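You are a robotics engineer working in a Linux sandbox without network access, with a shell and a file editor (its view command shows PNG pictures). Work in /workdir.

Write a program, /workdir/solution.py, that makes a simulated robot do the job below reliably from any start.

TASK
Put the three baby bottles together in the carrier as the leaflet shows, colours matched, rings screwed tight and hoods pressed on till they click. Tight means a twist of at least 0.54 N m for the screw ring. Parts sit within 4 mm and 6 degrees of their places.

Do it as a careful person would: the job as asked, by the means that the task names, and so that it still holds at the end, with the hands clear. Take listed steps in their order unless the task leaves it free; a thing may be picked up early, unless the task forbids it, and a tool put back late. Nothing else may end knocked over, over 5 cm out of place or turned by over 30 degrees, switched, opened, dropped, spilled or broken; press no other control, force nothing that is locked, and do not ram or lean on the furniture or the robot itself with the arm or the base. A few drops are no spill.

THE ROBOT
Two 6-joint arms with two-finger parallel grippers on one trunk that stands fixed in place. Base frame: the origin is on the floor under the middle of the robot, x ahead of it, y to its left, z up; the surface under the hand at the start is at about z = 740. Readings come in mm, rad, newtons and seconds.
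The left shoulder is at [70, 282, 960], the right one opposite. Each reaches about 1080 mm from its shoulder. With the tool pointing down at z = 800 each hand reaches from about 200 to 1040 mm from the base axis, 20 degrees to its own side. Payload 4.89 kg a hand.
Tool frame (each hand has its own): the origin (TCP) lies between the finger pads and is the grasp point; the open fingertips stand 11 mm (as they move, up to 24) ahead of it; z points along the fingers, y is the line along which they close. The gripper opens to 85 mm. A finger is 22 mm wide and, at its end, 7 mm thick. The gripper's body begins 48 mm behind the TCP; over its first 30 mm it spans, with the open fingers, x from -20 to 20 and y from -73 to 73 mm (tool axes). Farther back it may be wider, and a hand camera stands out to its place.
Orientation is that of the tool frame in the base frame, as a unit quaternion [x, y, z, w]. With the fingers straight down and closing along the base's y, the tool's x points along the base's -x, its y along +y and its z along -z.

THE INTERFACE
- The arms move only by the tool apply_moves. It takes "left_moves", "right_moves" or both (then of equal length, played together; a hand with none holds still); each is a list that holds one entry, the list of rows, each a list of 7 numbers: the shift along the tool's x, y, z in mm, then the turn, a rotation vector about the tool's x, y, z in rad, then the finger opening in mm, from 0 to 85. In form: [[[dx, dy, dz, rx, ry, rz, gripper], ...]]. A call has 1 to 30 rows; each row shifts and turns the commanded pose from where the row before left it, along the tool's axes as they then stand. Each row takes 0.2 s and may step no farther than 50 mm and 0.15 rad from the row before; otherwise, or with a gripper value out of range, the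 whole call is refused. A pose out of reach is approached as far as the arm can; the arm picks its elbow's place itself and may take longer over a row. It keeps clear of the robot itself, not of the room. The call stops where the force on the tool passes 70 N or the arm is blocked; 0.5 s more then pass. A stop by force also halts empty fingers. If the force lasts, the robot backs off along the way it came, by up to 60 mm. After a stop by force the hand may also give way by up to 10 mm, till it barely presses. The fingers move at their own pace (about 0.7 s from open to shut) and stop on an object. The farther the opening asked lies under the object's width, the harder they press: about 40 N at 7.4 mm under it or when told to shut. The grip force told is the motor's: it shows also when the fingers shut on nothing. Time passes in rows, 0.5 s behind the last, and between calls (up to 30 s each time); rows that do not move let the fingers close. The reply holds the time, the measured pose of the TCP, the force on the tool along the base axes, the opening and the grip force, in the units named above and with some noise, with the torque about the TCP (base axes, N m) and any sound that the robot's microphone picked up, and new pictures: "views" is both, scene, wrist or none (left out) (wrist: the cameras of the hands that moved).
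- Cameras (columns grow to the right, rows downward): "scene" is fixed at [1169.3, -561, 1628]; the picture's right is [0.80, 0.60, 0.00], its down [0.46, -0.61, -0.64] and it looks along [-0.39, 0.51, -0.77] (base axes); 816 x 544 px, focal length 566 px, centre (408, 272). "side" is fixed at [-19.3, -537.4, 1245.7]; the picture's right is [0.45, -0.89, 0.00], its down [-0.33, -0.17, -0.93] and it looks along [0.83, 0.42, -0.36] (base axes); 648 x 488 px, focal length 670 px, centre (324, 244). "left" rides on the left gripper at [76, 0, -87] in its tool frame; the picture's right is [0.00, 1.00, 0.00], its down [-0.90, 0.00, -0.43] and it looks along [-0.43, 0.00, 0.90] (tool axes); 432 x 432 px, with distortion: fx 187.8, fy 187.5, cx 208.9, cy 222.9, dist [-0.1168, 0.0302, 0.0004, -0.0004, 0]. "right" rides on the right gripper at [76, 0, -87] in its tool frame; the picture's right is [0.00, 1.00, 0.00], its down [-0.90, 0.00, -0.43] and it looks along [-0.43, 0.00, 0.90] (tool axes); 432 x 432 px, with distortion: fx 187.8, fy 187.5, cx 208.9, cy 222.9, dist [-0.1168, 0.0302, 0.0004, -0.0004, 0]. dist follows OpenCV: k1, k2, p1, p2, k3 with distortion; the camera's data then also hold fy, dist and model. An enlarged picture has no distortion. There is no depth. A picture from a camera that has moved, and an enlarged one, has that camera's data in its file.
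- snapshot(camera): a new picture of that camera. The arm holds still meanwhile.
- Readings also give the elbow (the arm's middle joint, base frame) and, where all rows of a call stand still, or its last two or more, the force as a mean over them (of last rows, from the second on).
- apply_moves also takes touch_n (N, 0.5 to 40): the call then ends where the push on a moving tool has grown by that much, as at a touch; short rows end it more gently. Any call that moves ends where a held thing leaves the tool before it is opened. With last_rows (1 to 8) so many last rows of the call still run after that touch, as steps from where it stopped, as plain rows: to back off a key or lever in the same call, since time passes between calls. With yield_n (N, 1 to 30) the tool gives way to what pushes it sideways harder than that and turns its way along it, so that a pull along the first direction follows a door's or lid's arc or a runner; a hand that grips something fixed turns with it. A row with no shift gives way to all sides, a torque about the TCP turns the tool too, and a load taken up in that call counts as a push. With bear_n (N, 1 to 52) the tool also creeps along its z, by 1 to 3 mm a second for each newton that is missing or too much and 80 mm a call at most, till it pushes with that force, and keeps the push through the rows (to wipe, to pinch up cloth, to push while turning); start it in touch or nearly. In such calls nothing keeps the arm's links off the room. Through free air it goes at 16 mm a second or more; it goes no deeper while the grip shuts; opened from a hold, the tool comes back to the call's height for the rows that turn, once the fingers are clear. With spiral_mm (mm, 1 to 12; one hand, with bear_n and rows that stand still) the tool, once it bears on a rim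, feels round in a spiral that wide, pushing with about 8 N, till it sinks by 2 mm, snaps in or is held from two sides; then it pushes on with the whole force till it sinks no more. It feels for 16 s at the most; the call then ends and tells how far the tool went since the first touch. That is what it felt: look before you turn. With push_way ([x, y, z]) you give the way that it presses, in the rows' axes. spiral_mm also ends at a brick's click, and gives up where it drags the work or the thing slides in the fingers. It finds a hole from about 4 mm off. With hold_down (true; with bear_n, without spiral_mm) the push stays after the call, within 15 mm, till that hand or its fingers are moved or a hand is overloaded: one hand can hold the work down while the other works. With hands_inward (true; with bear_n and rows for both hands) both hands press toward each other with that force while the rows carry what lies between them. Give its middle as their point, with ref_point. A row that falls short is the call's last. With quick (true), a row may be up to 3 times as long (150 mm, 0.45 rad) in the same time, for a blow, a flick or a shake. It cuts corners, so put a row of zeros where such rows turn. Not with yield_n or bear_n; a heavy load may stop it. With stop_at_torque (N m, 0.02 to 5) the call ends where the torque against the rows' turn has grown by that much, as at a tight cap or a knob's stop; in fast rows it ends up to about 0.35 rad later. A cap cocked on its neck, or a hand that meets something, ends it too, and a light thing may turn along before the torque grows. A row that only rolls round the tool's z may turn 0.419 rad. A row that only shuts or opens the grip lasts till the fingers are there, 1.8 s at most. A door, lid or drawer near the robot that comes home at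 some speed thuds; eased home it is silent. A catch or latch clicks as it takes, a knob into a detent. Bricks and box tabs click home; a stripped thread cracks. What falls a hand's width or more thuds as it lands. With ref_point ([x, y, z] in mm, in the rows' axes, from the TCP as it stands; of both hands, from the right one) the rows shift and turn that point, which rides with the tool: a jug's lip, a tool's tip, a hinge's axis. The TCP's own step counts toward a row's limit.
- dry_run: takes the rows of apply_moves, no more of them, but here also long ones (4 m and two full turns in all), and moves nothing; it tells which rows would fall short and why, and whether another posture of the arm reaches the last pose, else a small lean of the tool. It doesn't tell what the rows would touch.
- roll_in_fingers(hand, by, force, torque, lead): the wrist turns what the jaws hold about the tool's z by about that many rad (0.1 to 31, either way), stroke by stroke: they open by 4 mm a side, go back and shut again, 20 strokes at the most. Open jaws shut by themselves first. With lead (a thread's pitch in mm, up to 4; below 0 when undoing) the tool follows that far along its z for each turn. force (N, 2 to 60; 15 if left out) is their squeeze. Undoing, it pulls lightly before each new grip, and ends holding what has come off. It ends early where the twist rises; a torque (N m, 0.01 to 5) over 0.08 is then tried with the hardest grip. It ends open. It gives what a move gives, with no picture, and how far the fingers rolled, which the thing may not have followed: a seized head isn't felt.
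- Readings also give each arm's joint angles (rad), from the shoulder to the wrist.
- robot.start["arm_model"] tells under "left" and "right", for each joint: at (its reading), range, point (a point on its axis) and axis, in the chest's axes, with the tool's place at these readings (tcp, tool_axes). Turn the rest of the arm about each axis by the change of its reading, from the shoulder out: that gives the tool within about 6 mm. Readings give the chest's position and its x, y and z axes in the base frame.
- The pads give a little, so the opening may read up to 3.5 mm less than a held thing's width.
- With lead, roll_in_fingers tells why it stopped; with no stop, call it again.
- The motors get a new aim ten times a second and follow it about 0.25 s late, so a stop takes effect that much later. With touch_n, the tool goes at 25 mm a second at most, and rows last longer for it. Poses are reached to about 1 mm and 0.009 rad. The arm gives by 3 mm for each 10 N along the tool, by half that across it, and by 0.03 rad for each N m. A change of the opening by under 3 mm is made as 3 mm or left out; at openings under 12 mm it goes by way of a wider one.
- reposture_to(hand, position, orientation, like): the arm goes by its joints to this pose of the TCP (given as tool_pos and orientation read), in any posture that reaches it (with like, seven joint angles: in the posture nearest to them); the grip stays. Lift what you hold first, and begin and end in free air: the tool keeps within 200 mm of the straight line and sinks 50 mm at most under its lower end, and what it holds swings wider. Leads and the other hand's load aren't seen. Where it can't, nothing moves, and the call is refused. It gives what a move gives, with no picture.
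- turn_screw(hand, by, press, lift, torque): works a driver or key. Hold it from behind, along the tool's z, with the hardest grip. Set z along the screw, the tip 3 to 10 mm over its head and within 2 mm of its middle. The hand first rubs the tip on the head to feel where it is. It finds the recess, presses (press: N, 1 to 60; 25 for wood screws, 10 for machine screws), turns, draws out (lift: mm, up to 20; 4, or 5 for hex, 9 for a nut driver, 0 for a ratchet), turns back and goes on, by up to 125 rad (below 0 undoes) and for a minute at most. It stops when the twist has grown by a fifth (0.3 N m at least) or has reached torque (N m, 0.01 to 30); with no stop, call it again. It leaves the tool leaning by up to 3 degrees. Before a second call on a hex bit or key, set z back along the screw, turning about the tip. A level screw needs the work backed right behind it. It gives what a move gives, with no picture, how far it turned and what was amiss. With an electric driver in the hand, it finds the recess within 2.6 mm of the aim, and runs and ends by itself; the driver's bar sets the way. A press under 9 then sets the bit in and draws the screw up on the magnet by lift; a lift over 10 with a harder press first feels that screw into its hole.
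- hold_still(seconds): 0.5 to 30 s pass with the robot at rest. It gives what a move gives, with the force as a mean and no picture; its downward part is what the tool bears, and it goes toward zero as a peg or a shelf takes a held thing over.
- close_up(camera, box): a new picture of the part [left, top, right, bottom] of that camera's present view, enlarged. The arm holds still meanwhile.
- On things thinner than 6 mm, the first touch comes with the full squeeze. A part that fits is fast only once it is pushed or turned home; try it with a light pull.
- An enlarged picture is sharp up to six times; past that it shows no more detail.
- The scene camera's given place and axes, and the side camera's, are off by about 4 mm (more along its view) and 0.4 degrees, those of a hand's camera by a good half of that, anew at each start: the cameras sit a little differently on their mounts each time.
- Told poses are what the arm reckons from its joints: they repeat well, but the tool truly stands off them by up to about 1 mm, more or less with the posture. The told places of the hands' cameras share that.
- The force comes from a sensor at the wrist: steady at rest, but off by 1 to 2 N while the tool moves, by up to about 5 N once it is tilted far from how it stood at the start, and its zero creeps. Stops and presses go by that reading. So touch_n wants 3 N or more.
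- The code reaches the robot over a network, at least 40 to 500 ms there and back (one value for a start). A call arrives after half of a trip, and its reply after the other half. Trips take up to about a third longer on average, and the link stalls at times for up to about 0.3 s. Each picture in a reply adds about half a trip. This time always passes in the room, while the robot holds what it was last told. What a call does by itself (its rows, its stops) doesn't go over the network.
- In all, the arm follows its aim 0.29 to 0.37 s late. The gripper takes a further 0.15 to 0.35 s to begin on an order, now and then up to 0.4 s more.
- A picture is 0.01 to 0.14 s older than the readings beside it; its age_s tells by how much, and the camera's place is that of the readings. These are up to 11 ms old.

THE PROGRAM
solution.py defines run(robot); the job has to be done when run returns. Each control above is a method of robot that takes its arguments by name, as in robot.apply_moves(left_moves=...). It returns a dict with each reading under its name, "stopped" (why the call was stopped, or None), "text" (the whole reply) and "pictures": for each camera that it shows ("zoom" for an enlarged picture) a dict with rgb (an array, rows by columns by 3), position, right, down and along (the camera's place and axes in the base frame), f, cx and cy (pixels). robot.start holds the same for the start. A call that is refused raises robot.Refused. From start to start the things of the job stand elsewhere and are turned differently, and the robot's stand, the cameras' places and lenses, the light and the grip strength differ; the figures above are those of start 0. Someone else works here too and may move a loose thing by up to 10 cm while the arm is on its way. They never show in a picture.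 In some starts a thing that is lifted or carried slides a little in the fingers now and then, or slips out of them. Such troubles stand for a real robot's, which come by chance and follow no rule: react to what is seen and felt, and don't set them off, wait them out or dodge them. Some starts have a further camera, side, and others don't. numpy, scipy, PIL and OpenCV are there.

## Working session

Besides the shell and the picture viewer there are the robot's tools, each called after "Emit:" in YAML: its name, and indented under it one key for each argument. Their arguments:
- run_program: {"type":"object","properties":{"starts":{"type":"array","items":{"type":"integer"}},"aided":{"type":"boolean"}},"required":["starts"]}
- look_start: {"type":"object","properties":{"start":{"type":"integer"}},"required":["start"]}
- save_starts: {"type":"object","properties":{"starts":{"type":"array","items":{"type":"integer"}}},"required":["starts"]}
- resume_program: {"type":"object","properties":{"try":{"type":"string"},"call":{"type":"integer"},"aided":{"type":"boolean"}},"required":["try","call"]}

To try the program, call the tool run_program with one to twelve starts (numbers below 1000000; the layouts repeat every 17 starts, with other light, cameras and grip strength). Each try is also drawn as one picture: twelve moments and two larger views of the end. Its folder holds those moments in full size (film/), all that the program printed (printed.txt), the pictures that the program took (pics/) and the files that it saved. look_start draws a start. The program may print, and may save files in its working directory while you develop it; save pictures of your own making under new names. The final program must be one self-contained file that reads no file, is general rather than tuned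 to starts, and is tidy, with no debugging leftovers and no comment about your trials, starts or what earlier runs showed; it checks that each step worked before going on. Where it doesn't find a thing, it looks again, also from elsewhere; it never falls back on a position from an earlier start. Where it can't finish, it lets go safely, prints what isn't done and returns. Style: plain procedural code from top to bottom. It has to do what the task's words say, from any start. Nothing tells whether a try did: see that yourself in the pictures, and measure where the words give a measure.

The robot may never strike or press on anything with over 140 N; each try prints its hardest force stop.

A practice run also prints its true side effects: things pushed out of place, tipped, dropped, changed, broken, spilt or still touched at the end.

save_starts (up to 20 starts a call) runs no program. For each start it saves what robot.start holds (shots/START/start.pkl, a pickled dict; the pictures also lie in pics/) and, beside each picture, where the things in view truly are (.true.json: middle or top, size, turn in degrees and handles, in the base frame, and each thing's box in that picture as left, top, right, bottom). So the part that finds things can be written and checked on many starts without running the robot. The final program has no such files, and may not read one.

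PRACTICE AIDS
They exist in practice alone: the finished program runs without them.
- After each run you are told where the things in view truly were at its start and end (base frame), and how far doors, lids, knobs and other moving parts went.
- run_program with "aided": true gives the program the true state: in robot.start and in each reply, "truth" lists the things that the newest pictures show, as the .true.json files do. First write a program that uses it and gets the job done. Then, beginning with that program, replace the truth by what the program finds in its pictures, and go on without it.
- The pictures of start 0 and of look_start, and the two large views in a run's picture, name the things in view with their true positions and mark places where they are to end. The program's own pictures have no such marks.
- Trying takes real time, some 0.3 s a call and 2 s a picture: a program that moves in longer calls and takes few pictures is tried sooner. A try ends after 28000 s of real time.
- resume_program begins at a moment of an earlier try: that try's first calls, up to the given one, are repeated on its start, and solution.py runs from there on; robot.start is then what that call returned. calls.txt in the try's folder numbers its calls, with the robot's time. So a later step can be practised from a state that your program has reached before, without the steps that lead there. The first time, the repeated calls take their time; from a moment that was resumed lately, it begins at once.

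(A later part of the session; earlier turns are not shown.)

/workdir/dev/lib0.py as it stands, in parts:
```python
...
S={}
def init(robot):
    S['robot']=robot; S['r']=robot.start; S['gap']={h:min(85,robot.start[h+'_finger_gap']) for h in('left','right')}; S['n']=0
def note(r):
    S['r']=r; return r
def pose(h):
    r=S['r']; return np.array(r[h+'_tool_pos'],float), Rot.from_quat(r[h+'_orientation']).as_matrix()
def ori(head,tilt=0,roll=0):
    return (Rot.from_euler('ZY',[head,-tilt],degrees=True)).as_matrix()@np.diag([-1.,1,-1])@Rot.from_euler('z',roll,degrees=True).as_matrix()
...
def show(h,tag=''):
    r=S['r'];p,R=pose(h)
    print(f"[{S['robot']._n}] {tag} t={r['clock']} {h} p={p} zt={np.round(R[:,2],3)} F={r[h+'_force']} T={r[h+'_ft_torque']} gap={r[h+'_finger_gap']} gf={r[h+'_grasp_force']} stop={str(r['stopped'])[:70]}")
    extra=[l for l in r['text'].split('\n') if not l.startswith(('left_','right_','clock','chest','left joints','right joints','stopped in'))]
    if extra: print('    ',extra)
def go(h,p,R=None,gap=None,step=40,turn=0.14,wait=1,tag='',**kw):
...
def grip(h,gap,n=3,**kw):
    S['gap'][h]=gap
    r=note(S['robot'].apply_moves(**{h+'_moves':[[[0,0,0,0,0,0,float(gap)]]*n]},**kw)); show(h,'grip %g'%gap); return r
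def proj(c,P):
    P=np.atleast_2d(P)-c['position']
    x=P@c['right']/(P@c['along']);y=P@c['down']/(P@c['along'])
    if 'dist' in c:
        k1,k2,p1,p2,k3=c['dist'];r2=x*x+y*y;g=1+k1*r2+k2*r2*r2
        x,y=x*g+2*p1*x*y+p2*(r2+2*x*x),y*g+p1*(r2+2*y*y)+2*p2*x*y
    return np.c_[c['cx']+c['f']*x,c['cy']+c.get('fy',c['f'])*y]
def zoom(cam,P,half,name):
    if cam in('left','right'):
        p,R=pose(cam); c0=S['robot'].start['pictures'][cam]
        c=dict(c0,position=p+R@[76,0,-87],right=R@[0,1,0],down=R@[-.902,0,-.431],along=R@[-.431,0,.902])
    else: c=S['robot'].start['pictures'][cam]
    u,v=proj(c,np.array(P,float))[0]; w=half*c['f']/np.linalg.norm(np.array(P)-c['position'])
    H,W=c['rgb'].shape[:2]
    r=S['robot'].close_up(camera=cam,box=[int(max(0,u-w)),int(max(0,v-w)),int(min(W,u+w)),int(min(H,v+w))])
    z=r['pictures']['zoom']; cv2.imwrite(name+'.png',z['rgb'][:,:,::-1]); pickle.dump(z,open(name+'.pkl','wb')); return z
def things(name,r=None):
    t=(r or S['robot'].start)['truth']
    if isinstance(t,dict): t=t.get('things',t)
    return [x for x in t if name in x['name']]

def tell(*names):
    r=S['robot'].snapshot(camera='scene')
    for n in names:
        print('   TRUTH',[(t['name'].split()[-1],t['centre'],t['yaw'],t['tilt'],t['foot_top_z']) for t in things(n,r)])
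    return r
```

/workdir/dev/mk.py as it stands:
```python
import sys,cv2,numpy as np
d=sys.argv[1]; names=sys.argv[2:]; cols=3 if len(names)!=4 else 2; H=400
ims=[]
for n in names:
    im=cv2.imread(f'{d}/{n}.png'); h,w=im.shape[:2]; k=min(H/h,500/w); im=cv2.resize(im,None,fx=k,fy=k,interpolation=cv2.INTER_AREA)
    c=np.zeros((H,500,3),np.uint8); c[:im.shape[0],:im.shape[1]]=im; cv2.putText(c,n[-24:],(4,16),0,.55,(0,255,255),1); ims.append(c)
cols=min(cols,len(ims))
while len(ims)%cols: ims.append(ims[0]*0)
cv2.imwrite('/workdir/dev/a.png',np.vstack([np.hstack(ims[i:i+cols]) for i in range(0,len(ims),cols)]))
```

View /workdir/dev/a.png

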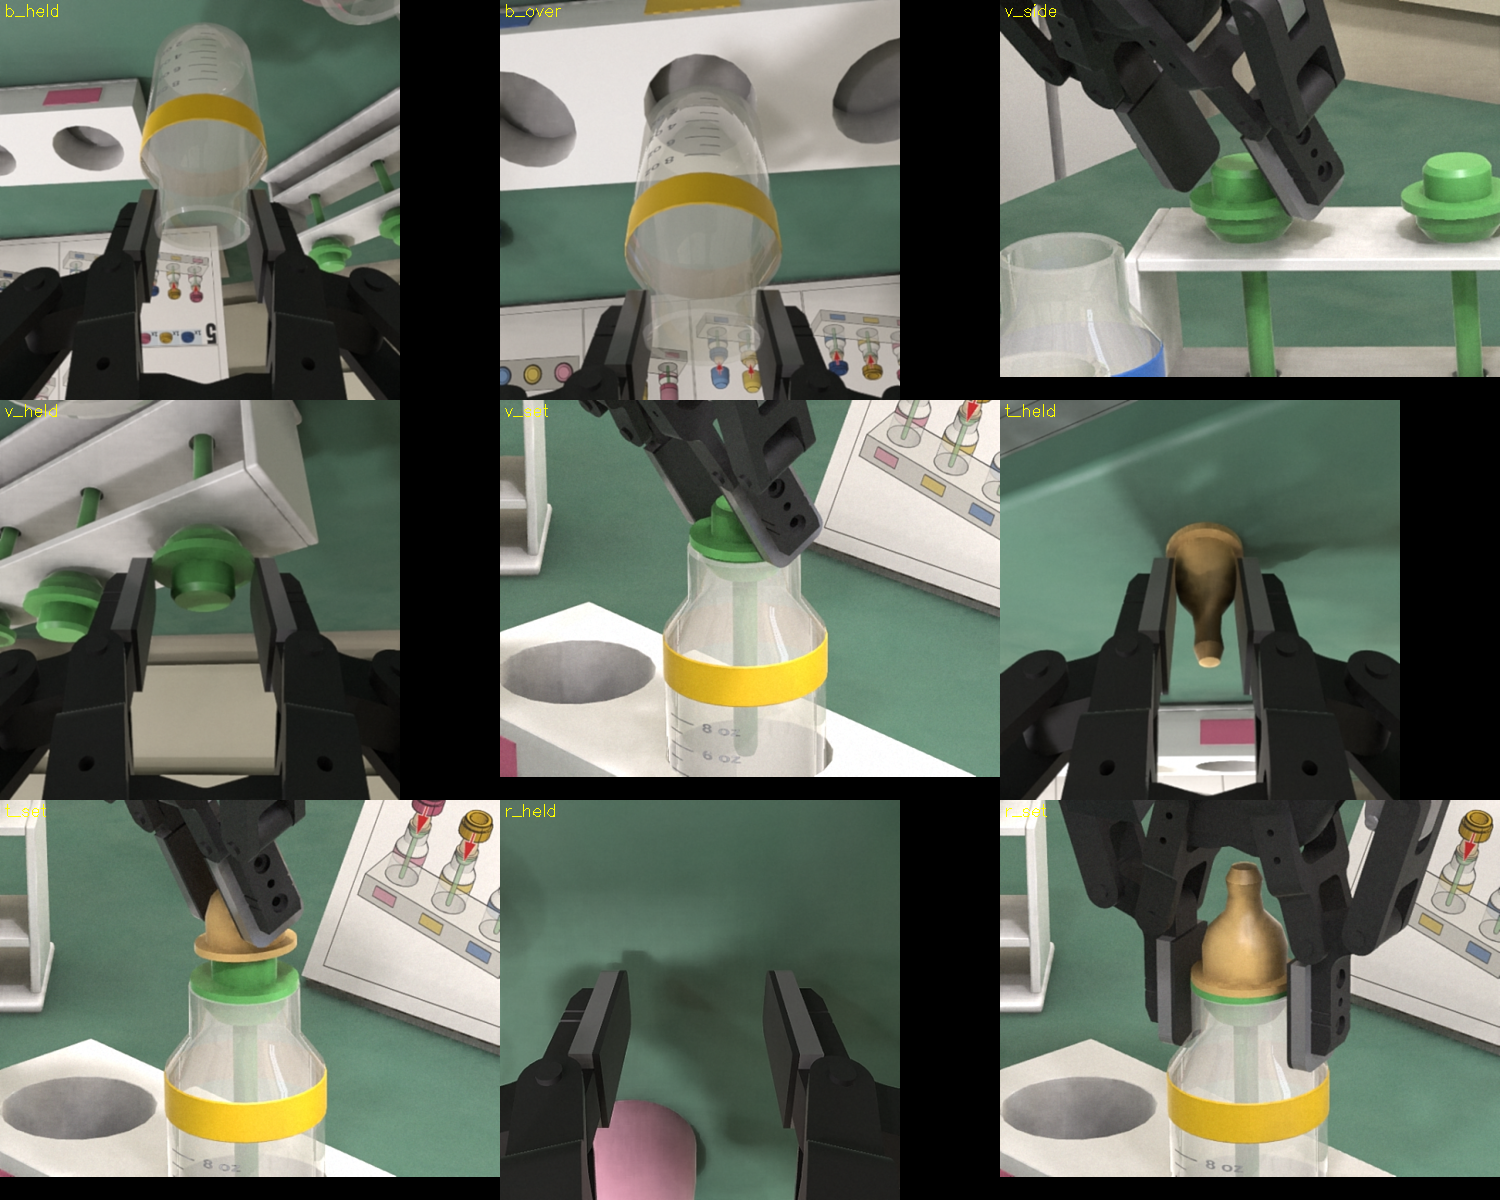

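View /workdir/runs/004_start0/film.png

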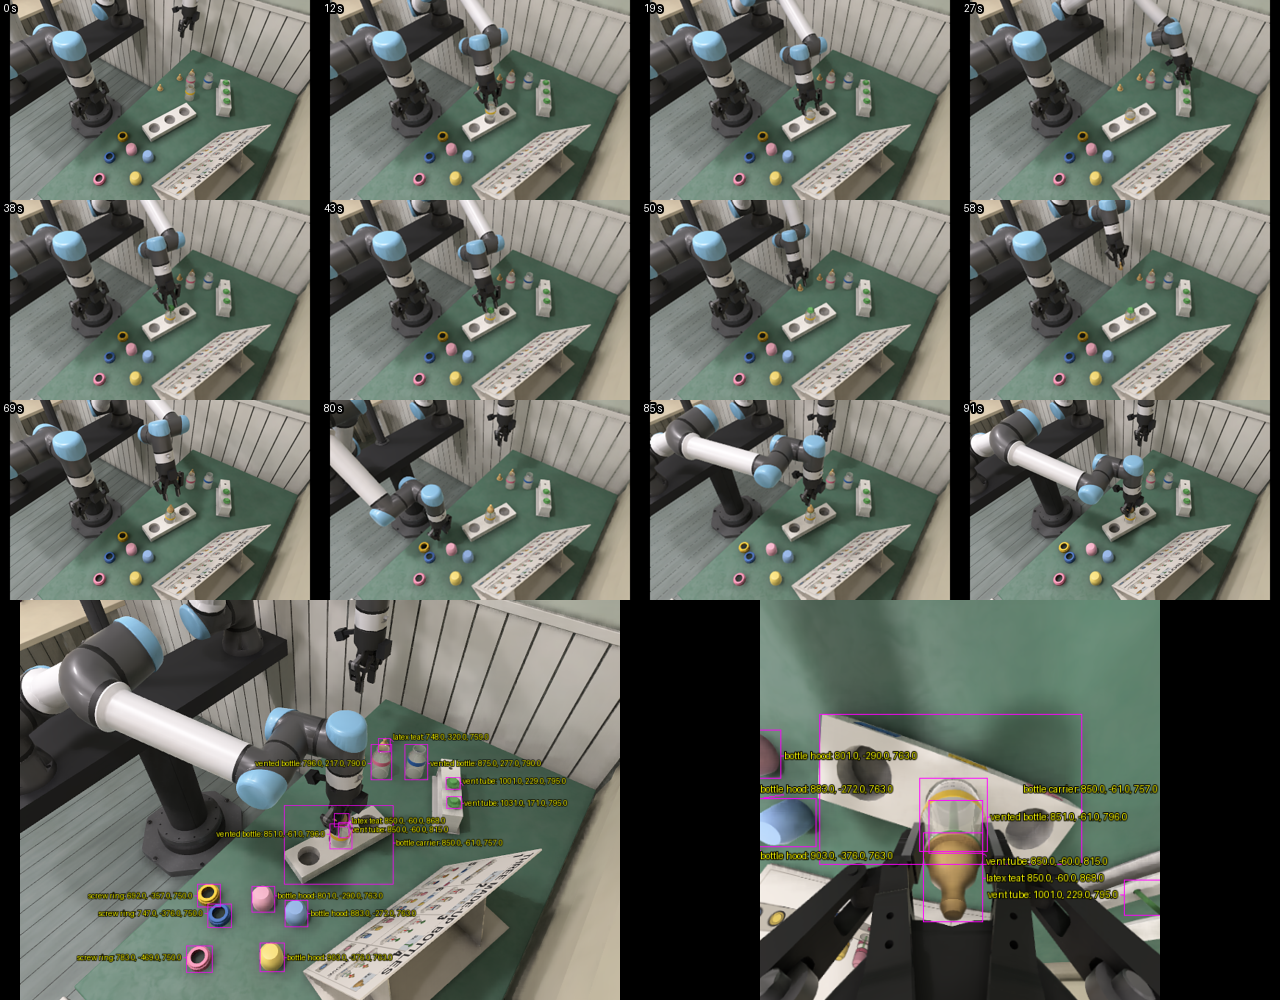

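```bash
cd /workdir; sed -n 38,43p runs/004_start0/calls.txt | cut -c1-200; cat > dev/e3.py <<'E'
def run(robot):
    init(robot)
    W=np.array([850,-61.])
    h='right'; R=ori(0)
    tell('ring')
    for g in (85,70,49):
        go(h,[721,-264,785],R,gap=g,step=20)
        go(h,[721,-264,740],R,touch_n=5)
    go(h,[721,-264,860],R,gap=62)
    v=np.array([692,-357.]); R=ori(-19)
    go(h,[*v,860],R)
    go(h,[*v,790],R)
    go(h,[*v,765],R,touch_n=5)
    grip(h,40)
    zoom(h,[*v,750],60,'r_held')
    go(h,[*v,930],R)
    R=ori(0)
    go(h,[*W,930],R)
    go(h,[*W,900],R)
    zoom('side',[*W,870],60,'r_over')
    go(h,[*W,845],R,touch_n=6)
    zoom('side',[*W,850],60,'r_set')
    tell('ring','vented','teat')
    for i in range(8):
        r=note(robot.apply_moves(right_moves=[[[0,0,0,0,0,0.12,40]]*3],bear_n=8,stop_at_torque=0.3)); show(h,'turn')
        print([(t['name'].split()[-1],t['centre'],t['yaw'],t['tilt']) for t in things('',robot.snapshot(camera='scene')) if abs(t['centre'][1]+60)<40])
E
cat dev/lib0.py dev/e3.py > solution.py
```

```text
38 69.0 s snapshot
39 72.4 s apply_moves
40 74.6 s apply_moves
41 76.7 s apply_moves
42 79.0 s apply_moves
43 79.7 s close_up
```

Emit:
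resume_program:
  try: "004_start0"
  call: 40
  aided: true

```text
start 0: the program crashed; ended at 100 s after 12 calls; force stops 0; side effects: bp collar is still touched; picture: runs/005_start0/film.png
truly, at the start (base frame, mm): bottle carrier middle [850.0, -61.0, 757.0], turned -110.0 degrees; vented bottle middle [796.0, 217.0, 790.0], turned -83.0 degrees; vent tube middle [971.0, 286.0, 795.0], turned -62.0 degrees; latex teat middle [748.0, 320.0, 759.0], turned -62.0 degrees; vented bottle middle [839.0, 140.0, 790.0], turned -94.0 degrees; vent tube middle [1001.0, 229.0, 795.0], turned -62.0 degrees; latex teat middle [711.0, 238.0, 759.0], turned -105.0 degrees; vented bottle middle [875.0, 277.0, 790.0], turned -95.0 degrees; vent tube middle [1031.0, 171.0, 795.0], turned -62.0 degrees; latex teat middle [669.0, 98.0, 759.0], turned -78.0 degrees; screw ring middle [783.0, -469.0, 750.0], turned -55.0 degrees; bottle hood middle [801.0, -290.0, 763.0], turned -79.0 degrees; screw ring middle [721.0, -264.0, 750.0], turned -82.0 degrees; bottle hood middle [903.0, -376.0, 763.0], turned -84.0 degrees; screw ring middle [747.0, -376.0, 750.0], turned -87.0 degrees; bottle hood middle [883.0, -272.0, 763.0], turned -64.0 degrees
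truly, at the end (base frame, mm): bottle carrier middle [850.0, -61.0, 757.0], turned -110.0 degrees; vented bottle middle [796.0, 217.0, 790.0], turned -83.0 degrees; vent tube middle [850.0, -60.0, 815.0], turned -82.0 degrees; latex teat middle [748.0, 320.0, 759.0], turned -62.0 degrees; vented bottle middle [851.0, -60.0, 796.0], turned -94.0 degrees; vent tube middle [1001.0, 229.0, 795.0], turned -62.0 degrees; latex teat middle [711.0, 238.0, 759.0], turned -105.0 degrees; vented bottle middle [875.0, 277.0, 790.0], turned -95.0 degrees; vent tube middle [1031.0, 171.0, 795.0], turned -62.0 degrees; latex teat middle [850.0, -60.0, 868.0], turned -79.0 degrees; screw ring middle [783.0, -469.0, 750.0], turned -55.0 degrees; bottle hood middle [801.0, -290.0, 763.0], turned -79.0 degrees; screw ring middle [693.0, -357.0, 751.0], turned -81.0 degrees; bottle hood middle [903.0, -376.0, 763.0], turned -84.0 degrees; screw ring middle [747.0, -376.0, 750.0], turned -87.0 degrees; bottle hood middle [883.0, -272.0, 763.0], turned -64.0 degrees
0, 750.0], -82.0, 0, [740.0, 761.0]), ('ring', [747.0, -376.0, 750.0], -87.0, 0, [740.0, 761.0])]
[3]  go [ 721 -264  785] t=78.0 right p=[ 720.7 -264.6  786. ] zt=[ 0.  0. -1.] F=[-0.7, 0.5, 0.1] T=[-0.09, -0.12, 0.0] gap=85.2 gf=0.0 stop=None
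[4]  go [ 721 -264  740] t=80.8 right p=[ 720.2 -263.6  751.1] zt=[ 0.  0. -1.] F=[0.6, 0.1, 1.5] T=[0.02, 0.02, -0.01] gap=85.2 gf=0.3 stop=stopped in row 2 (right hand): the force on the tool changed by as muc
[5]  go [ 721 -264  785] t=82.7 right p=[ 720.9 -264.4  784.8] zt=[-0.002  0.    -1.   ] F=[0.0, 0.6, -0.7] T=[-0.08, 0.0, -0.03] gap=70.5 gf=0.0 stop=None
[6]  go [ 721 -264  740] t=85.2 right p=[ 721.5 -264.4  756.2] zt=[-0.002  0.    -1.   ] F=[-1.1, 1.1, 1.8] T=[-0.11, -0.1, -0.01] gap=70.5 gf=0.1 stop=stopped in row 2 (right hand): the force on the tool changed by as muc
[7]  go [ 721 -264  785] t=87.0 right p=[ 721.  -263.8  785.2] zt=[-0.002  0.    -1.   ] F=[-0.1, 0.4, -1.0] T=[-0.04, -0.02, -0.02] gap=49.1 gf=0.1 stop=None
[8]  go [ 721 -264  740] t=89.4 right p=[ 721.5 -263.6  761.4] zt=[-0.002  0.    -1.   ] F=[-0.6, 0.7, 0.8] T=[-0.08, -0.03, 0.0] gap=49.1 gf=0.0 stop=stopped in row 2 (right hand): the force on the tool changed by as muc
[9]  go [ 721 -264  860] t=91.4 right p=[ 720.3 -264.4  860. ] zt=[ 0.004  0.    -1.   ] F=[0.1, 0.6, 0.0] T=[-0.1, 0.01, -0.04] gap=62.4 gf=0.0 stop=None
[10]  go [ 692. -357.  860.] t=93.3 right p=[ 691.6 -356.6  859.8] zt=[ 0.     0.002 -1.   ] F=[-0.3, 0.4, -0.1] T=[-0.06, -0.02, -0.01] gap=62.4 gf=0.1 stop=None
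[11]  go [ 692. -357.  790.] t=95.0 right p=[ 691.8 -357.1  789.5] zt=[ 0.  0. -1.] F=[0.2, -0.2, 0.5] T=[0.04, 0.02, -0.01] gap=62.4 gf=0.0 stop=None
[12]  go [ 692. -357.  765.] t=97.3 right p=[ 692.3 -356.9  765.7] zt=[ 0.  0. -1.] F=[-0.4, 0.0, 0.0] T=[0.01, -0.06, -0.01] gap=62.4 gf=0.0 stop=None
[13] grip 40 t=100.0 right p=[ 692.3 -357.   765.9] zt=[ 0.  0. -1.] F=[-0.3, -0.2, 0.0] T=[0.04, -0.05, 0.0] gap=48.8 gf=39.1 stop=None
Traceback (most recent call last):
  File "solution.py", line 78, in run
    zoom(h,[*v,750],60,'r_held')
    ~~~~^^^^^^^^^^^^^^^^^^^^^^^^
  File "solution.py", line 47, in zoom
    p,R=pose(cam); c0=S['robot'].start['pictures'][cam]
                      ~~~~~~~~~~~~~~~~~~~~~~~~~~~~^^^^^
KeyError: 'right'
```

```bash
cd /workdir; python3 - <<'E'
s=open('dev/lib0.py').read()
s=s.replace("c0=S['robot'].start['pictures'][cam]\n","c0=dict(rgb=np.zeros((432,432,3)),f=187.8,cx=208.9,cy=222.9,dist=[-0.1168,0.0302,0,0,0])\n")
s=s.replace("    else: c=S['robot'].start['pictures'][cam]\n","""    else:
        if cam not in S: S[cam]=S['robot'].snapshot(camera=cam)['pictures'][cam]
        c=S[cam]
""")
open('dev/lib0.py','w').write(s)
E
cat dev/lib0.py dev/e3.py > solution.py
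```

```text
(no output)
```

Emit:
resume_program:
  try: "004_start0"
  call: 40
  aided: true

```text
start 0: the program ran to its end; ended at 135 s after 37 calls; force stops 0; side effects: bp collar is still touched; picture: runs/006_start0/film.png
truly, at the start (base frame, mm): bottle carrier middle [850.0, -61.0, 757.0], turned -110.0 degrees; vented bottle middle [796.0, 217.0, 790.0], turned -83.0 degrees; vent tube middle [971.0, 286.0, 795.0], turned -62.0 degrees; latex teat middle [748.0, 320.0, 759.0], turned -62.0 degrees; vented bottle middle [839.0, 140.0, 790.0], turned -94.0 degrees; vent tube middle [1001.0, 229.0, 795.0], turned -62.0 degrees; latex teat middle [711.0, 238.0, 759.0], turned -105.0 degrees; vented bottle middle [875.0, 277.0, 790.0], turned -95.0 degrees; vent tube middle [1031.0, 171.0, 795.0], turned -62.0 degrees; latex teat middle [669.0, 98.0, 759.0], turned -78.0 degrees; screw ring middle [783.0, -469.0, 750.0], turned -55.0 degrees; bottle hood middle [801.0, -290.0, 763.0], turned -79.0 degrees; screw ring middle [721.0, -264.0, 750.0], turned -82.0 degrees; bottle hood middle [903.0, -376.0, 763.0], turned -84.0 degrees; screw ring middle [747.0, -376.0, 750.0], turned -87.0 degrees; bottle hood middle [883.0, -272.0, 763.0], turned -64.0 degrees
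truly, at the end (base frame, mm): bottle carrier middle [850.0, -61.0, 757.0], turned -110.0 degrees; vented bottle middle [796.0, 217.0, 790.0], turned -83.0 degrees; vent tube middle [849.0, -62.0, 815.0], turned -98.0 degrees; latex teat middle [748.0, 320.0, 759.0], turned -62.0 degrees; vented bottle middle [850.0, -62.0, 796.0], turned -108.0 degrees; vent tube middle [1001.0, 229.0, 795.0], turned -62.0 degrees; latex teat middle [711.0, 238.0, 759.0], turned -105.0 degrees; vented bottle middle [875.0, 277.0, 790.0], turned -95.0 degrees; vent tube middle [1031.0, 171.0, 795.0], turned -62.0 degrees; latex teat middle [849.0, -62.0, 869.0], turned -97.0 degrees; screw ring middle [783.0, -469.0, 750.0], turned -55.0 degrees; bottle hood middle [801.0, -290.0, 763.0], turned -79.0 degrees; screw ring middle [850.0, -62.0, 850.0], turned 138.0 degrees; bottle hood middle [903.0, -376.0, 763.0], turned -84.0 degrees; screw ring middle [747.0, -376.0, 750.0], turned -87.0 degrees; bottle hood middle [883.0, -272.0, 763.0], turned -64.0 degrees
', [851.0, -62.0, 815.0], -93.0, 0), ('bottle', [851.0, -62.0, 796.0], -103.0, 0), ('teat', [851.0, -62.0, 868.0], -91.0, 0), ('ring', [851.0, -62.0, 851.0], -103.0, 0)]
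[27] turn t=120.6 right p=[850.8 -60.7 865.7] zt=[ 0.003 -0.002 -1.   ] F=[-1.1, 0.6, 7.8] T=[-0.11, 0.03, 0.04] gap=48.8 gf=39.3 stop=None
[('carrier', [850.0, -61.0, 757.0], -110.0, 0), ('tube', [850.0, -62.0, 815.0], -94.0, 0), ('bottle', [851.0, -62.0, 796.0], -104.0, 0), ('teat', [851.0, -62.0, 868.0], -93.0, 0), ('ring', [851.0, -62.0, 851.0], -124.0, 0)]
[29] turn t=123.1 right p=[850.9 -60.7 865.2] zt=[ 0.003 -0.003 -1.   ] F=[-0.7, 0.4, 7.2] T=[-0.06, 0.03, 0.01] gap=48.8 gf=39.3 stop=None
[('carrier', [850.0, -61.0, 757.0], -110.0, 0), ('tube', [850.0, -62.0, 815.0], -95.0, 0), ('bottle', [851.0, -62.0, 796.0], -105.0, 0), ('teat', [850.0, -62.0, 868.0], -94.0, 0), ('ring', [851.0, -62.0, 851.0], -144.0, 0)]
[31] turn t=125.6 right p=[851. -61. 865.] zt=[ 0.002 -0.003 -1.   ] F=[-0.3, -0.2, 7.6] T=[0.01, 0.1, 0.03] gap=48.8 gf=38.8 stop=None
[('carrier', [850.0, -61.0, 757.0], -110.0, 0), ('tube', [850.0, -62.0, 815.0], -97.0, 0), ('bottle', [851.0, -62.0, 796.0], -106.0, 0), ('teat', [850.0, -63.0, 868.0], -95.0, 0), ('ring', [850.0, -62.0, 850.0], -165.0, 0)]
[33] turn t=128.1 right p=[850.9 -61.  865. ] zt=[ 0.007 -0.001 -1.   ] F=[1.0, 1.4, 7.6] T=[-0.04, 0.02, 0.03] gap=48.8 gf=38.9 stop=None
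[('carrier', [850.0, -61.0, 757.0], -110.0, 0), ('tube', [850.0, -62.0, 815.0], -97.0, 1), ('bottle', [851.0, -62.0, 796.0], -107.0, 1), ('teat', [849.0, -63.0, 869.0], -96.0, 1), ('ring', [850.0, -62.0, 850.0], 174.0, 1)]
[35] turn t=130.8 right p=[851.4 -60.9 864.7] zt=[ 0.003 -0.001 -1.   ] F=[1.3, -0.2, 6.9] T=[0.03, -0.03, 0.04] gap=48.8 gf=39.3 stop=None
[('carrier', [850.0, -61.0, 757.0], -110.0, 0), ('tube', [849.0, -62.0, 815.0], -98.0, 1), ('bottle', [850.0, -62.0, 796.0], -107.0, 1), ('teat', [849.0, -62.0, 869.0], -96.0, 1), ('ring', [850.0, -62.0, 850.0], 153.0, 1)]
[37] turn t=133.5 right p=[851.2 -61.3 864.6] zt=[ 0.006  0.001 -1.   ] F=[0.8, 0.0, 6.9] T=[0.08, 0.04, 0.03] gap=48.8 gf=39.2 stop=None
     ['right hand out of reach, approached as far as the arm can: row 3 (row 3: joint 6 at its end (1 is at the shoulder); short by 0.0 mm and 0.087 rad)']
[('carrier', [850.0, -61.0, 757.0], -110.0, 0), ('tube', [849.0, -62.0, 815.0], -98.0, 0), ('bottle', [850.0, -62.0, 796.0], -108.0, 0), ('teat', [849.0, -62.0, 869.0], -97.0, 0), ('ring', [850.0, -62.0, 850.0], 138.0, 1)]
```

```bash
cd /workdir; sed -n 13,24p runs/006_start0/printed.txt | cut -c1-260; tail -22 runs/006_start0/calls.txt | head -8; python3 dev/mk.py runs/006_start0 r_held r_over r_set
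```

```text
[15]  go [ 692. -357.  930.] t=103.0 right p=[ 691.2 -357.5  930.1] zt=[ 0.005  0.003 -1.   ] F=[-0.1, 0.4, -0.5] T=[-0.05, -0.01, -0.02] gap=48.8 gf=39.0 stop=None
[16]  go [850. -61. 930.] t=106.3 right p=[851.8 -61.7 928.5] zt=[-0.006  0.    -1.   ] F=[-0.5, -0.6, -0.1] T=[0.08, -0.06, 0.0] gap=48.8 gf=39.1 stop=None
[17]  go [850. -61. 900.] t=107.8 right p=[849.7 -61.1 900.3] zt=[ 0.002 -0.002 -1.   ] F=[-0.6, 0.4, -0.2] T=[-0.06, -0.09, -0.01] gap=48.8 gf=39.2 stop=None
[20]  go [850. -61. 845.] t=112.1 right p=[850.2 -60.7 870.7] zt=[ 0.002 -0.002 -1.   ] F=[-0.1, -0.1, -0.1] T=[0.02, -0.01, -0.01] gap=48.8 gf=38.9 stop=stopped in row 2 (right hand): the force on the tool changed by as muc
   TRUTH [('ring', [783.0, -469.0, 750.0], -55.0, 0, [740.0, 761.0]), ('ring', [851.0, -61.0, 856.0], -62.0, 0, [846.0, 867.0]), ('ring', [747.0, -376.0, 750.0], -87.0, 0, [740.0, 761.0])]
   TRUTH [('bottle', [796.0, 217.0, 790.0], -83.0, 0, [740.0, 840.0]), ('bottle', [851.0, -60.0, 796.0], -94.0, 0, [746.0, 846.0]), ('bottle', [875.0, 277.0, 790.0], -95.0, 0, [740.0, 840.0])]
   TRUTH [('teat', [748.0, 320.0, 759.0], -62.0, 0, [740.0, 779.0]), ('teat', [711.0, 238.0, 759.0], -105.0, 0, [740.0, 779.0]), ('teat', [850.0, -60.0, 868.0], -79.0, 0, [849.0, 888.0])]
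[23] turn t=115.4 right p=[850.7 -60.8 866.1] zt=[ 0.004 -0.003 -1.   ] F=[-1.0, 0.8, 8.6] T=[-0.13, 0.07, 0.05] gap=48.8 gf=39.3 stop=None
[('carrier', [850.0, -61.0, 757.0], -110.0, 0), ('tube', [851.0, -61.0, 815.0], -92.0, 0), ('bottle', [852.0, -61.0, 796.0], -102.0, 0), ('teat', [851.0, -62.0, 868.0], -91.0, 0), ('ring', [852.0, -61.0, 851.0], -82.0, 0)]
[25] turn t=117.9 right p=[850.6 -60.5 865.9] zt=[ 0.005 -0.004 -1.   ] F=[-0.6, -0.4, 7.8] T=[0.07, 0.07, 0.03] gap=48.8 gf=39.3 stop=None
[('carrier', [850.0, -61.0, 757.0], -110.0, 0), ('tube', [851.0, -62.0, 815.0], -93.0, 0), ('bottle', [851.0, -62.0, 796.0], -103.0, 0), ('teat', [851.0, -62.0, 868.0], -91.0, 0), ('ring', [851.0, -62.0, 851.0], -103.0, 0)]
[27] turn t=120.6 right p=[850.8 -60.7 865.7] zt=[ 0.003 -0.002 -1.   ] F=[-1.1, 0.6, 7.8] T=[-0.11, 0.03, 0.04] gap=48.8 gf=39.3 stop=None
56 107.8 s apply_moves
57 108.4 s snapshot
58 109.2 s close_up
59 112.1 s apply_moves
60 112.6 s close_up
61 113.4 s snapshot
62 115.4 s apply_moves
63 115.9 s snapshot
```

View /workdir/dev/a.png

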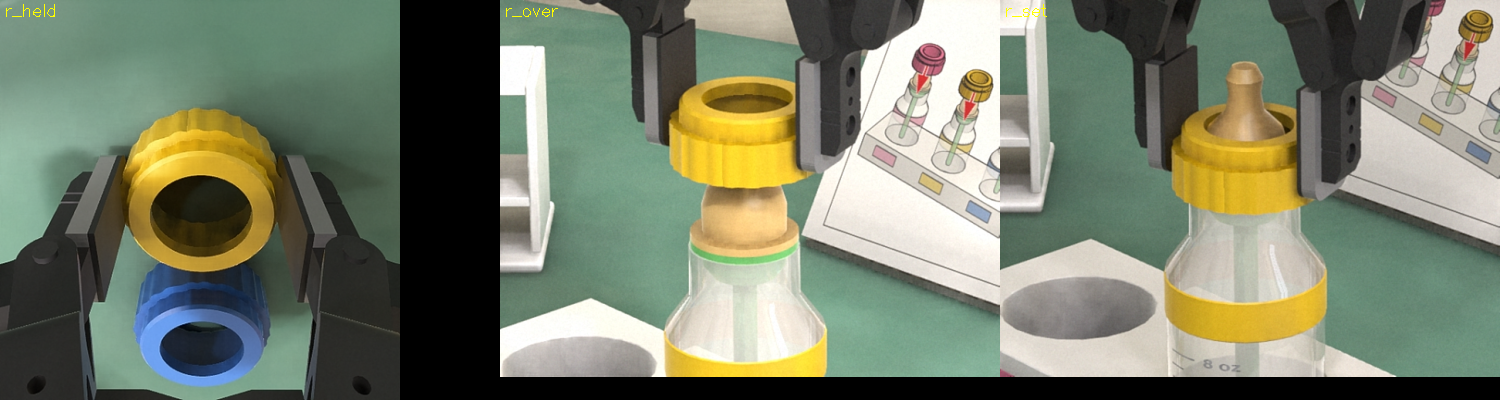

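```bash
cd /workdir; cat > dev/e4.py <<'E'
def st():
    print([(t['name'].split()[-1],t['centre'],t['yaw'],t['tilt']) for t in things('',S['robot'].snapshot(camera='scene')) if abs(t['centre'][1]+60)<40])
def run(robot):
    init(robot)
    h='right'
    for i in range(5):
        r=note(robot.roll_in_fingers(hand=h,by=4,force=20,torque=0.7,lead=3)); show(h,'roll'); st()
    zoom('side',[850,-61,850],60,'r_set')
    zoom('scene',[850,-61,850],60,'r_set2')
E
cat dev/lib0.py dev/e4.py > solution.py
```

```text
(no output)
```

Emit:
resume_program:
  try: "006_start0"
  call: 62
  aided: true

```text
start 0: the program ran to its end; ended at 233 s after 14 calls; force stops 0; side effects: none; picture: runs/007_start0/film.png
truly, at the start (base frame, mm): bottle carrier middle [850.0, -61.0, 757.0], turned -110.0 degrees; vented bottle middle [796.0, 217.0, 790.0], turned -83.0 degrees; vent tube middle [971.0, 286.0, 795.0], turned -62.0 degrees; latex teat middle [748.0, 320.0, 759.0], turned -62.0 degrees; vented bottle middle [839.0, 140.0, 790.0], turned -94.0 degrees; vent tube middle [1001.0, 229.0, 795.0], turned -62.0 degrees; latex teat middle [711.0, 238.0, 759.0], turned -105.0 degrees; vented bottle middle [875.0, 277.0, 790.0], turned -95.0 degrees; vent tube middle [1031.0, 171.0, 795.0], turned -62.0 degrees; latex teat middle [669.0, 98.0, 759.0], turned -78.0 degrees; screw ring middle [783.0, -469.0, 750.0], turned -55.0 degrees; bottle hood middle [801.0, -290.0, 763.0], turned -79.0 degrees; screw ring middle [721.0, -264.0, 750.0], turned -82.0 degrees; bottle hood middle [903.0, -376.0, 763.0], turned -84.0 degrees; screw ring middle [747.0, -376.0, 750.0], turned -87.0 degrees; bottle hood middle [883.0, -272.0, 763.0], turned -64.0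 degrees
truly, at the end (base frame, mm): bottle carrier middle [850.0, -61.0, 757.0], turned -110.0 degrees; vented bottle middle [796.0, 217.0, 790.0], turned -83.0 degrees; vent tube middle [851.0, -63.0, 815.0], turned -53.0 degrees; latex teat middle [748.0, 320.0, 759.0], turned -62.0 degrees; vented bottle middle [851.0, -62.0, 796.0], turned -62.0 degrees; vent tube middle [1001.0, 229.0, 795.0], turned -62.0 degrees; latex teat middle [711.0, 238.0, 759.0], turned -105.0 degrees; vented bottle middle [875.0, 277.0, 790.0], turned -95.0 degrees; vent tube middle [1031.0, 171.0, 795.0], turned -62.0 degrees; latex teat middle [851.0, -63.0, 868.0], turned -52.0 degrees; screw ring middle [783.0, -469.0, 750.0], turned -55.0 degrees; bottle hood middle [801.0, -290.0, 763.0], turned -79.0 degrees; screw ring middle [851.0, -62.0, 850.0], turned -149.0 degrees; bottle hood middle [903.0, -376.0, 763.0], turned -84.0 degrees; screw ring middle [747.0, -376.0, 750.0], turned -87.0 degrees; bottle hood middle [883.0, -272.0, 763.0], turned -64.0 degrees
[2] roll t=134.9 right p=[850.8 -61.5 865.1] zt=[ 0.004  0.002 -1.   ] F=[-0.1, -0.1, 0.0] T=[0.01, -0.01, -0.01] gap=72.8 gf=0.0 stop=None
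     ['fingers rolled: 3.997', 'strokes: 3']
[('carrier', [850.0, -61.0, 757.0], -110.0, 0), ('tube', [850.0, -61.0, 815.0], 144.0, 0), ('bottle', [850.0, -61.0, 796.0], 134.0, 0), ('teat', [850.0, -61.0, 868.0], 145.0, 0), ('ring', [850.0, -61.0, 850.0], 48.0, 0)]
[4] roll t=155.1 right p=[849.8 -62.4 864.7] zt=[ 0.002 -0.008 -1.   ] F=[-0.5, -0.3, -0.6] T=[0.05, -0.06, 0.0] gap=72.8 gf=0.1 stop=None
     ['fingers rolled: 3.997', 'strokes: 2']
[('carrier', [850.0, -61.0, 757.0], -110.0, 0), ('tube', [850.0, -63.0, 815.0], -85.0, 0), ('bottle', [850.0, -62.0, 796.0], -95.0, 0), ('teat', [850.0, -63.0, 868.0], -83.0, 0), ('ring', [850.0, -62.0, 850.0], 179.0, 0)]
[6] roll t=186.3 right p=[850.5 -62.3 864.8] zt=[ 0.007 -0.009 -1.   ] F=[-0.2, 0.3, -0.2] T=[-0.05, -0.03, -0.01] gap=72.8 gf=0.1 stop=None
     ['fingers rolled: 3.997', 'strokes: 3']
[('carrier', [850.0, -61.0, 757.0], -110.0, 0), ('tube', [851.0, -62.0, 815.0], 46.0, 0), ('bottle', [851.0, -62.0, 796.0], 36.0, 0), ('teat', [851.0, -61.0, 868.0], 47.0, 0), ('ring', [851.0, -62.0, 850.0], -50.0, 0)]
[8] roll t=207.8 right p=[850.9 -61.6 865.7] zt=[ 0.003 -0.011 -1.   ] F=[-0.2, -0.2, -0.5] T=[0.05, -0.02, -0.01] gap=72.4 gf=0.1 stop=None
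     ['fingers rolled: 3.997', 'strokes: 3']
[('carrier', [850.0, -61.0, 757.0], -110.0, 0), ('tube', [852.0, -61.0, 815.0], 176.0, 0), ('bottle', [851.0, -62.0, 796.0], 167.0, 0), ('teat', [852.0, -61.0, 868.0], 177.0, 0), ('ring', [851.0, -62.0, 850.0], 80.0, 0)]
[10] roll t=229.0 right p=[850.5 -60.7 866.1] zt=[ 0.003 -0.015 -1.   ] F=[0.4, 0.0, -0.1] T=[0.0, 0.05, 0.0] gap=72.4 gf=0.0 stop=None
     ['fingers rolled: 3.997', 'strokes: 3']
[('carrier', [850.0, -61.0, 757.0], -110.0, 0), ('tube', [851.0, -63.0, 815.0], -53.0, 0), ('bottle', [851.0, -62.0, 796.0], -62.0, 0), ('teat', [851.0, -63.0, 868.0], -52.0, 0), ('ring', [851.0, -62.0, 850.0], -149.0, 0)]
```

```bash
cd /workdir; cat > dev/e5.py <<'E'
def run(robot):
    init(robot)
    h='left'
    c=robot.start['pictures']['scene']['position']
    go('right',[400,-600,1000],ori(0))
    P=np.array([650,0,1100.])
    v=P-c; v/=np.linalg.norm(v)
    y=v; x=np.cross(y,[0,0,-1.]); x/=np.linalg.norm(x); z=np.cross(x,y)
    R=np.c_[x,y,z]
    for name,RR,g in(('yview',R,50),('xview',R@Rot.from_euler('z',90,degrees=True).as_matrix(),60),('xview2',R@Rot.from_euler('z',-90,degrees=True).as_matrix(),85)):
        go(h,P,RR,gap=g,wait=3)
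        z=zoom('scene',P-RR[:,2]*70,120,name)
        p,Rm=pose(h); im=z['rgb'].copy()
        im=(255*(im/255.)**0.6).astype(np.uint8)
        a=Rm[:,0] if name=='yview' else Rm[:,1]
        for u in range(-100,101,20):
            q=proj(z,[p+a*u+Rm[:,2]*20,p+a*u-Rm[:,2]*180]).astype(int); cv2.line(im,tuple(map(int,q[0])),tuple(map(int,q[1])),(255,0,0),1); cv2.putText(im,str(u),tuple(map(int,q[0]+[-10,14])),0,.4,(255,0,0))
        for u in range(-180,21,20):
            q=proj(z,[p+a*100+Rm[:,2]*u,p-a*100+Rm[:,2]*u]).astype(int); cv2.line(im,tuple(map(int,q[0])),tuple(map(int,q[1])),(255,0,0),1); cv2.putText(im,str(u),tuple(map(int,q[1])),0,.4,(255,0,0))
        cv2.imwrite(name+'_g.png',im[:,130:690,::-1])
E
cat dev/lib0.py dev/e5.py > solution.py
```

```text
(no output)
```

Emit:
run_program:
  starts: [8]

```text
start 8: the program ran to its end; ended at 14 s after 8 calls; force stops 0; side effects: none; picture: runs/008_start8/film.png
truly, at the start (base frame, mm): bottle carrier middle [867.0, -40.0, 757.0], turned -92.0 degrees; vented bottle middle [858.0, 222.0, 790.0], turned -103.0 degrees; vent tube middle [956.0, 308.0, 795.0], turned -94.0 degrees; latex teat middle [692.0, 301.0, 759.0], turned -126.0 degrees; vented bottle middle [699.0, 59.0, 790.0], turned -87.0 degrees; vent tube middle [952.0, 243.0, 795.0], turned -94.0 degrees; latex teat middle [715.0, 212.0, 759.0], turned -56.0 degrees; vented bottle middle [788.0, 353.0, 790.0], turned -84.0 degrees; vent tube middle [948.0, 178.0, 795.0], turned -94.0 degrees; latex teat middle [776.0, 167.0, 759.0], turned -84.0 degrees; screw ring middle [676.0, -400.0, 750.0], turned -69.0 degrees; bottle hood middle [891.0, -363.0, 763.0], turned -101.0 degrees; screw ring middle [712.0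, -251.0, 750.0], turned -103.0 degrees; bottle hood middle [798.0, -397.0, 763.0], turned -84.0 degrees; screw ring middle [783.0, -262.0, 750.0], turned -93.0 degrees; bottle hood middle [894.0, -239.0, 763.0], turned -93.0 degrees
truly, at the end (base frame, mm): bottle carrier middle [867.0, -40.0, 757.0], turned -92.0 degrees; vented bottle middle [858.0, 222.0, 790.0], turned -103.0 degrees; vent tube middle [956.0, 308.0, 795.0], turned -94.0 degrees; latex teat middle [692.0, 301.0, 759.0], turned -126.0 degrees; vented bottle middle [699.0, 59.0, 790.0], turned -87.0 degrees; vent tube middle [952.0, 243.0, 795.0], turned -94.0 degrees; latex teat middle [715.0, 212.0, 759.0], turned -56.0 degrees; vented bottle middle [788.0, 353.0, 790.0], turned -84.0 degrees; vent tube middle [948.0, 178.0, 795.0], turned -94.0 degrees; latex teat middle [776.0, 167.0, 759.0], turned -84.0 degrees; screw ring middle [676.0, -400.0, 750.0], turned -69.0 degrees; bottle hood middle [891.0, -363.0, 763.0], turned -101.0 degrees; screw ring middle [712.0, -251.0, 750.0], turned -103.0 degrees; bottle hood middle [798.0, -397.0, 763.0], turned -84.0 degrees; screw ring middle [783.0, -262.0, 750.0], turned -93.0 degrees; bottle hood middle [894.0, -239.0, 763.0], turned -93.0 degrees
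[2]  go [ 400 -600 1000] t=3.1 right p=[ 399.9 -599.4 1000.1] zt=[ 0.  0. -1.] F=[0.0, 0.4, 0.2] T=[-0.05, 0.01, 0.01] gap=85.2 gf=0.1 stop=None
[3]  go [ 650.    0. 1100.] t=6.2 left p=[ 6.4970e+02 -3.0000e-01  1.0992e+03] zt=[-0.003 -0.32  -0.948] F=[0.2, 0.3, 0.4] T=[-0.04, 0.03, -0.01] gap=50.4 gf=0.1 stop=None
[6]  go [ 650.    0. 1100.] t=10.3 left p=[6.5020e+02 7.0000e-01 1.1009e+03] zt=[-0.005 -0.318 -0.948] F=[0.2, 0.1, -0.1] T=[-0.03, 0.02, -0.02] gap=60.4 gf=0.1 stop=None
[8]  go [ 650.    0. 1100.] t=13.9 left p=[ 649.    -1.6 1101.1] zt=[ 0.005 -0.312 -0.95 ] F=[0.5, 0.1, 0.3] T=[0.0, 0.07, -0.02] gap=85.2 gf=0.1 stop=None
     ['left hand out of reach, approached as far as the arm can: row 14 (row 14: joint 6 at its end (1 is at the shoulder); short by 2.0 mm and 0.087 rad)']
```

```bash
cd /workdir/runs/008_start8; python3 -c "
import cv2,numpy as np
cv2.imwrite('/workdir/dev/a.png',np.hstack([cv2.imread(n+'_g.png') for n in('yview','xview','xview2')]))"
```

```text
(no output)
```

View /workdir/dev/a.png

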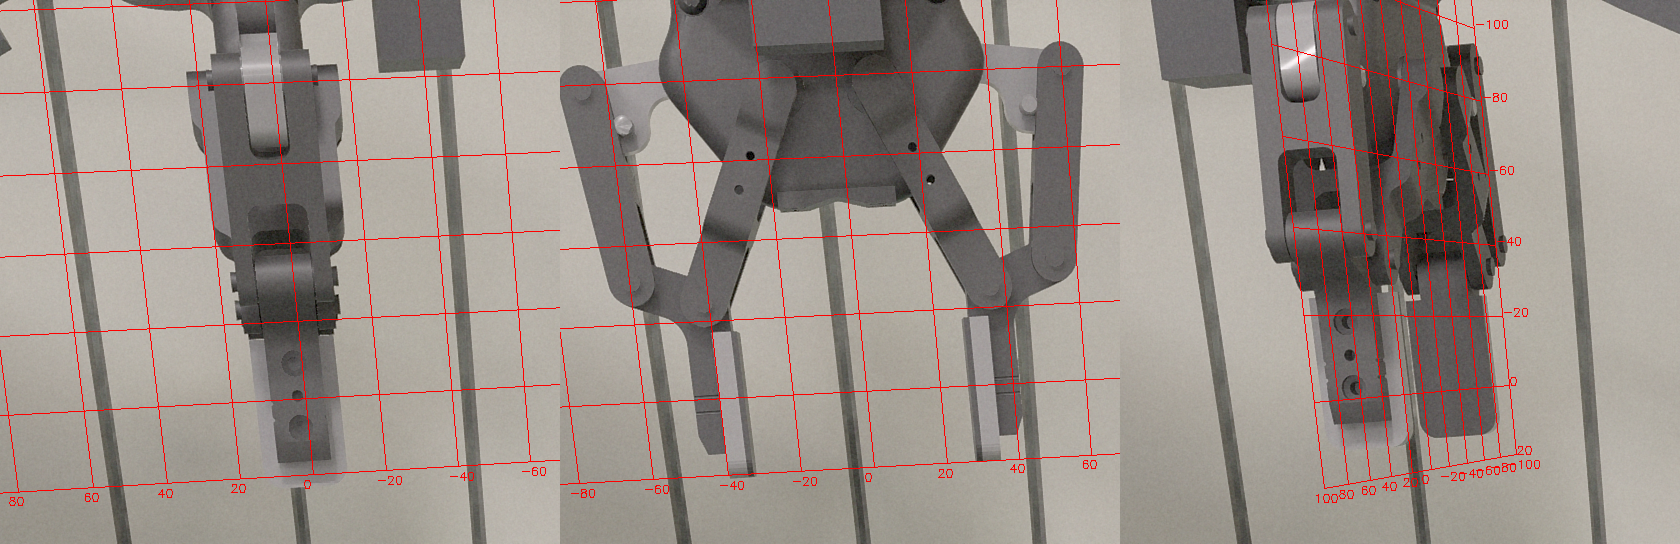

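```bash
cd /workdir; sed -i 's/P=np.array(\[650,0,1100.\])/P=np.array([760,-100,930.])/; s/,(.xview2.*85)):/):/; s/from_euler(.z.,90,degrees/from_euler("z",-80,degrees/; s/P-RR\[:,2\]\*70,120/P-RR[:,2]*85,125/' dev/e5.py; grep -n "for name" dev/e5.py; cat dev/lib0.py dev/e5.py > solution.py
```

```text
10:    for name,RR,g in(('yview',R,50),('xview',R@Rot.from_euler("z",-80,degrees=True).as_matrix(),60)):
```

Emit:
run_program:
  starts: [8]
  aided: true

```text
start 8: the program ran to its end; ended at 11 s after 6 calls; force stops 0; side effects: none; picture: runs/009_start8/film.png
truly, at the start (base frame, mm): bottle carrier middle [867.0, -40.0, 757.0], turned -92.0 degrees; vented bottle middle [858.0, 222.0, 790.0], turned -103.0 degrees; vent tube middle [956.0, 308.0, 795.0], turned -94.0 degrees; latex teat middle [692.0, 301.0, 759.0], turned -126.0 degrees; vented bottle middle [699.0, 59.0, 790.0], turned -87.0 degrees; vent tube middle [952.0, 243.0, 795.0], turned -94.0 degrees; latex teat middle [715.0, 212.0, 759.0], turned -56.0 degrees; vented bottle middle [788.0, 353.0, 790.0], turned -84.0 degrees; vent tube middle [948.0, 178.0, 795.0], turned -94.0 degrees; latex teat middle [776.0, 167.0, 759.0], turned -84.0 degrees; screw ring middle [676.0, -400.0, 750.0], turned -69.0 degrees; bottle hood middle [891.0, -363.0, 763.0], turned -101.0 degrees; screw ring middle [712.0, -251.0, 750.0], turned -103.0 degrees; bottle hood middle [798.0, -397.0, 763.0], turned -84.0 degrees; screw ring middle [783.0, -262.0, 750.0], turned -93.0 degrees; bottle hood middle [894.0, -239.0, 763.0], turned -93.0 degrees
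truly, at the end (base frame, mm): bottle carrier middle [867.0, -40.0, 757.0], turned -92.0 degrees; vented bottle middle [858.0, 222.0, 790.0], turned -103.0 degrees; vent tube middle [956.0, 308.0, 795.0], turned -94.0 degrees; latex teat middle [692.0, 301.0, 759.0], turned -126.0 degrees; vented bottle middle [699.0, 59.0, 790.0], turned -87.0 degrees; vent tube middle [952.0, 243.0, 795.0], turned -94.0 degrees; latex teat middle [715.0, 212.0, 759.0], turned -56.0 degrees; vented bottle middle [788.0, 353.0, 790.0], turned -84.0 degrees; vent tube middle [948.0, 178.0, 795.0], turned -94.0 degrees; latex teat middle [776.0, 167.0, 759.0], turned -84.0 degrees; screw ring middle [676.0, -400.0, 750.0], turned -69.0 degrees; bottle hood middle [891.0, -363.0, 763.0], turned -101.0 degrees; screw ring middle [712.0, -251.0, 750.0], turned -103.0 degrees; bottle hood middle [798.0, -397.0, 763.0], turned -84.0 degrees; screw ring middle [783.0, -262.0, 750.0], turned -93.0 degrees; bottle hood middle [894.0, -239.0, 763.0], turned -93.0 degrees
[2]  go [ 400 -600 1000] t=3.1 right p=[ 400.2 -599.7  999.9] zt=[ 0.  0. -1.] F=[0.0, 0.6, 0.4] T=[-0.1, 0.02, 0.01] gap=85.2 gf=0.1 stop=None
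[3]  go [ 760. -100.  930.] t=7.0 left p=[759.8 -99.7 929.4] zt=[-0.08  -0.51  -0.856] F=[0.4, 0.3, 0.4] T=[-0.05, 0.05, -0.02] gap=50.4 gf=0.1 stop=None
[6]  go [ 760. -100.  930.] t=10.6 left p=[ 760.2 -100.8  930.2] zt=[-0.08  -0.506 -0.859] F=[0.5, 0.2, 0.6] T=[0.0, 0.04, -0.02] gap=60.4 gf=0.0 stop=None
```

```bash
cd /workdir/runs/009_start8; python3 -c "
import cv2,numpy as np
cv2.imwrite('/workdir/dev/a.png',np.hstack([cv2.imread(n+'_g.png') for n in('yview','xview')]))"
```

```text
(no output)
```

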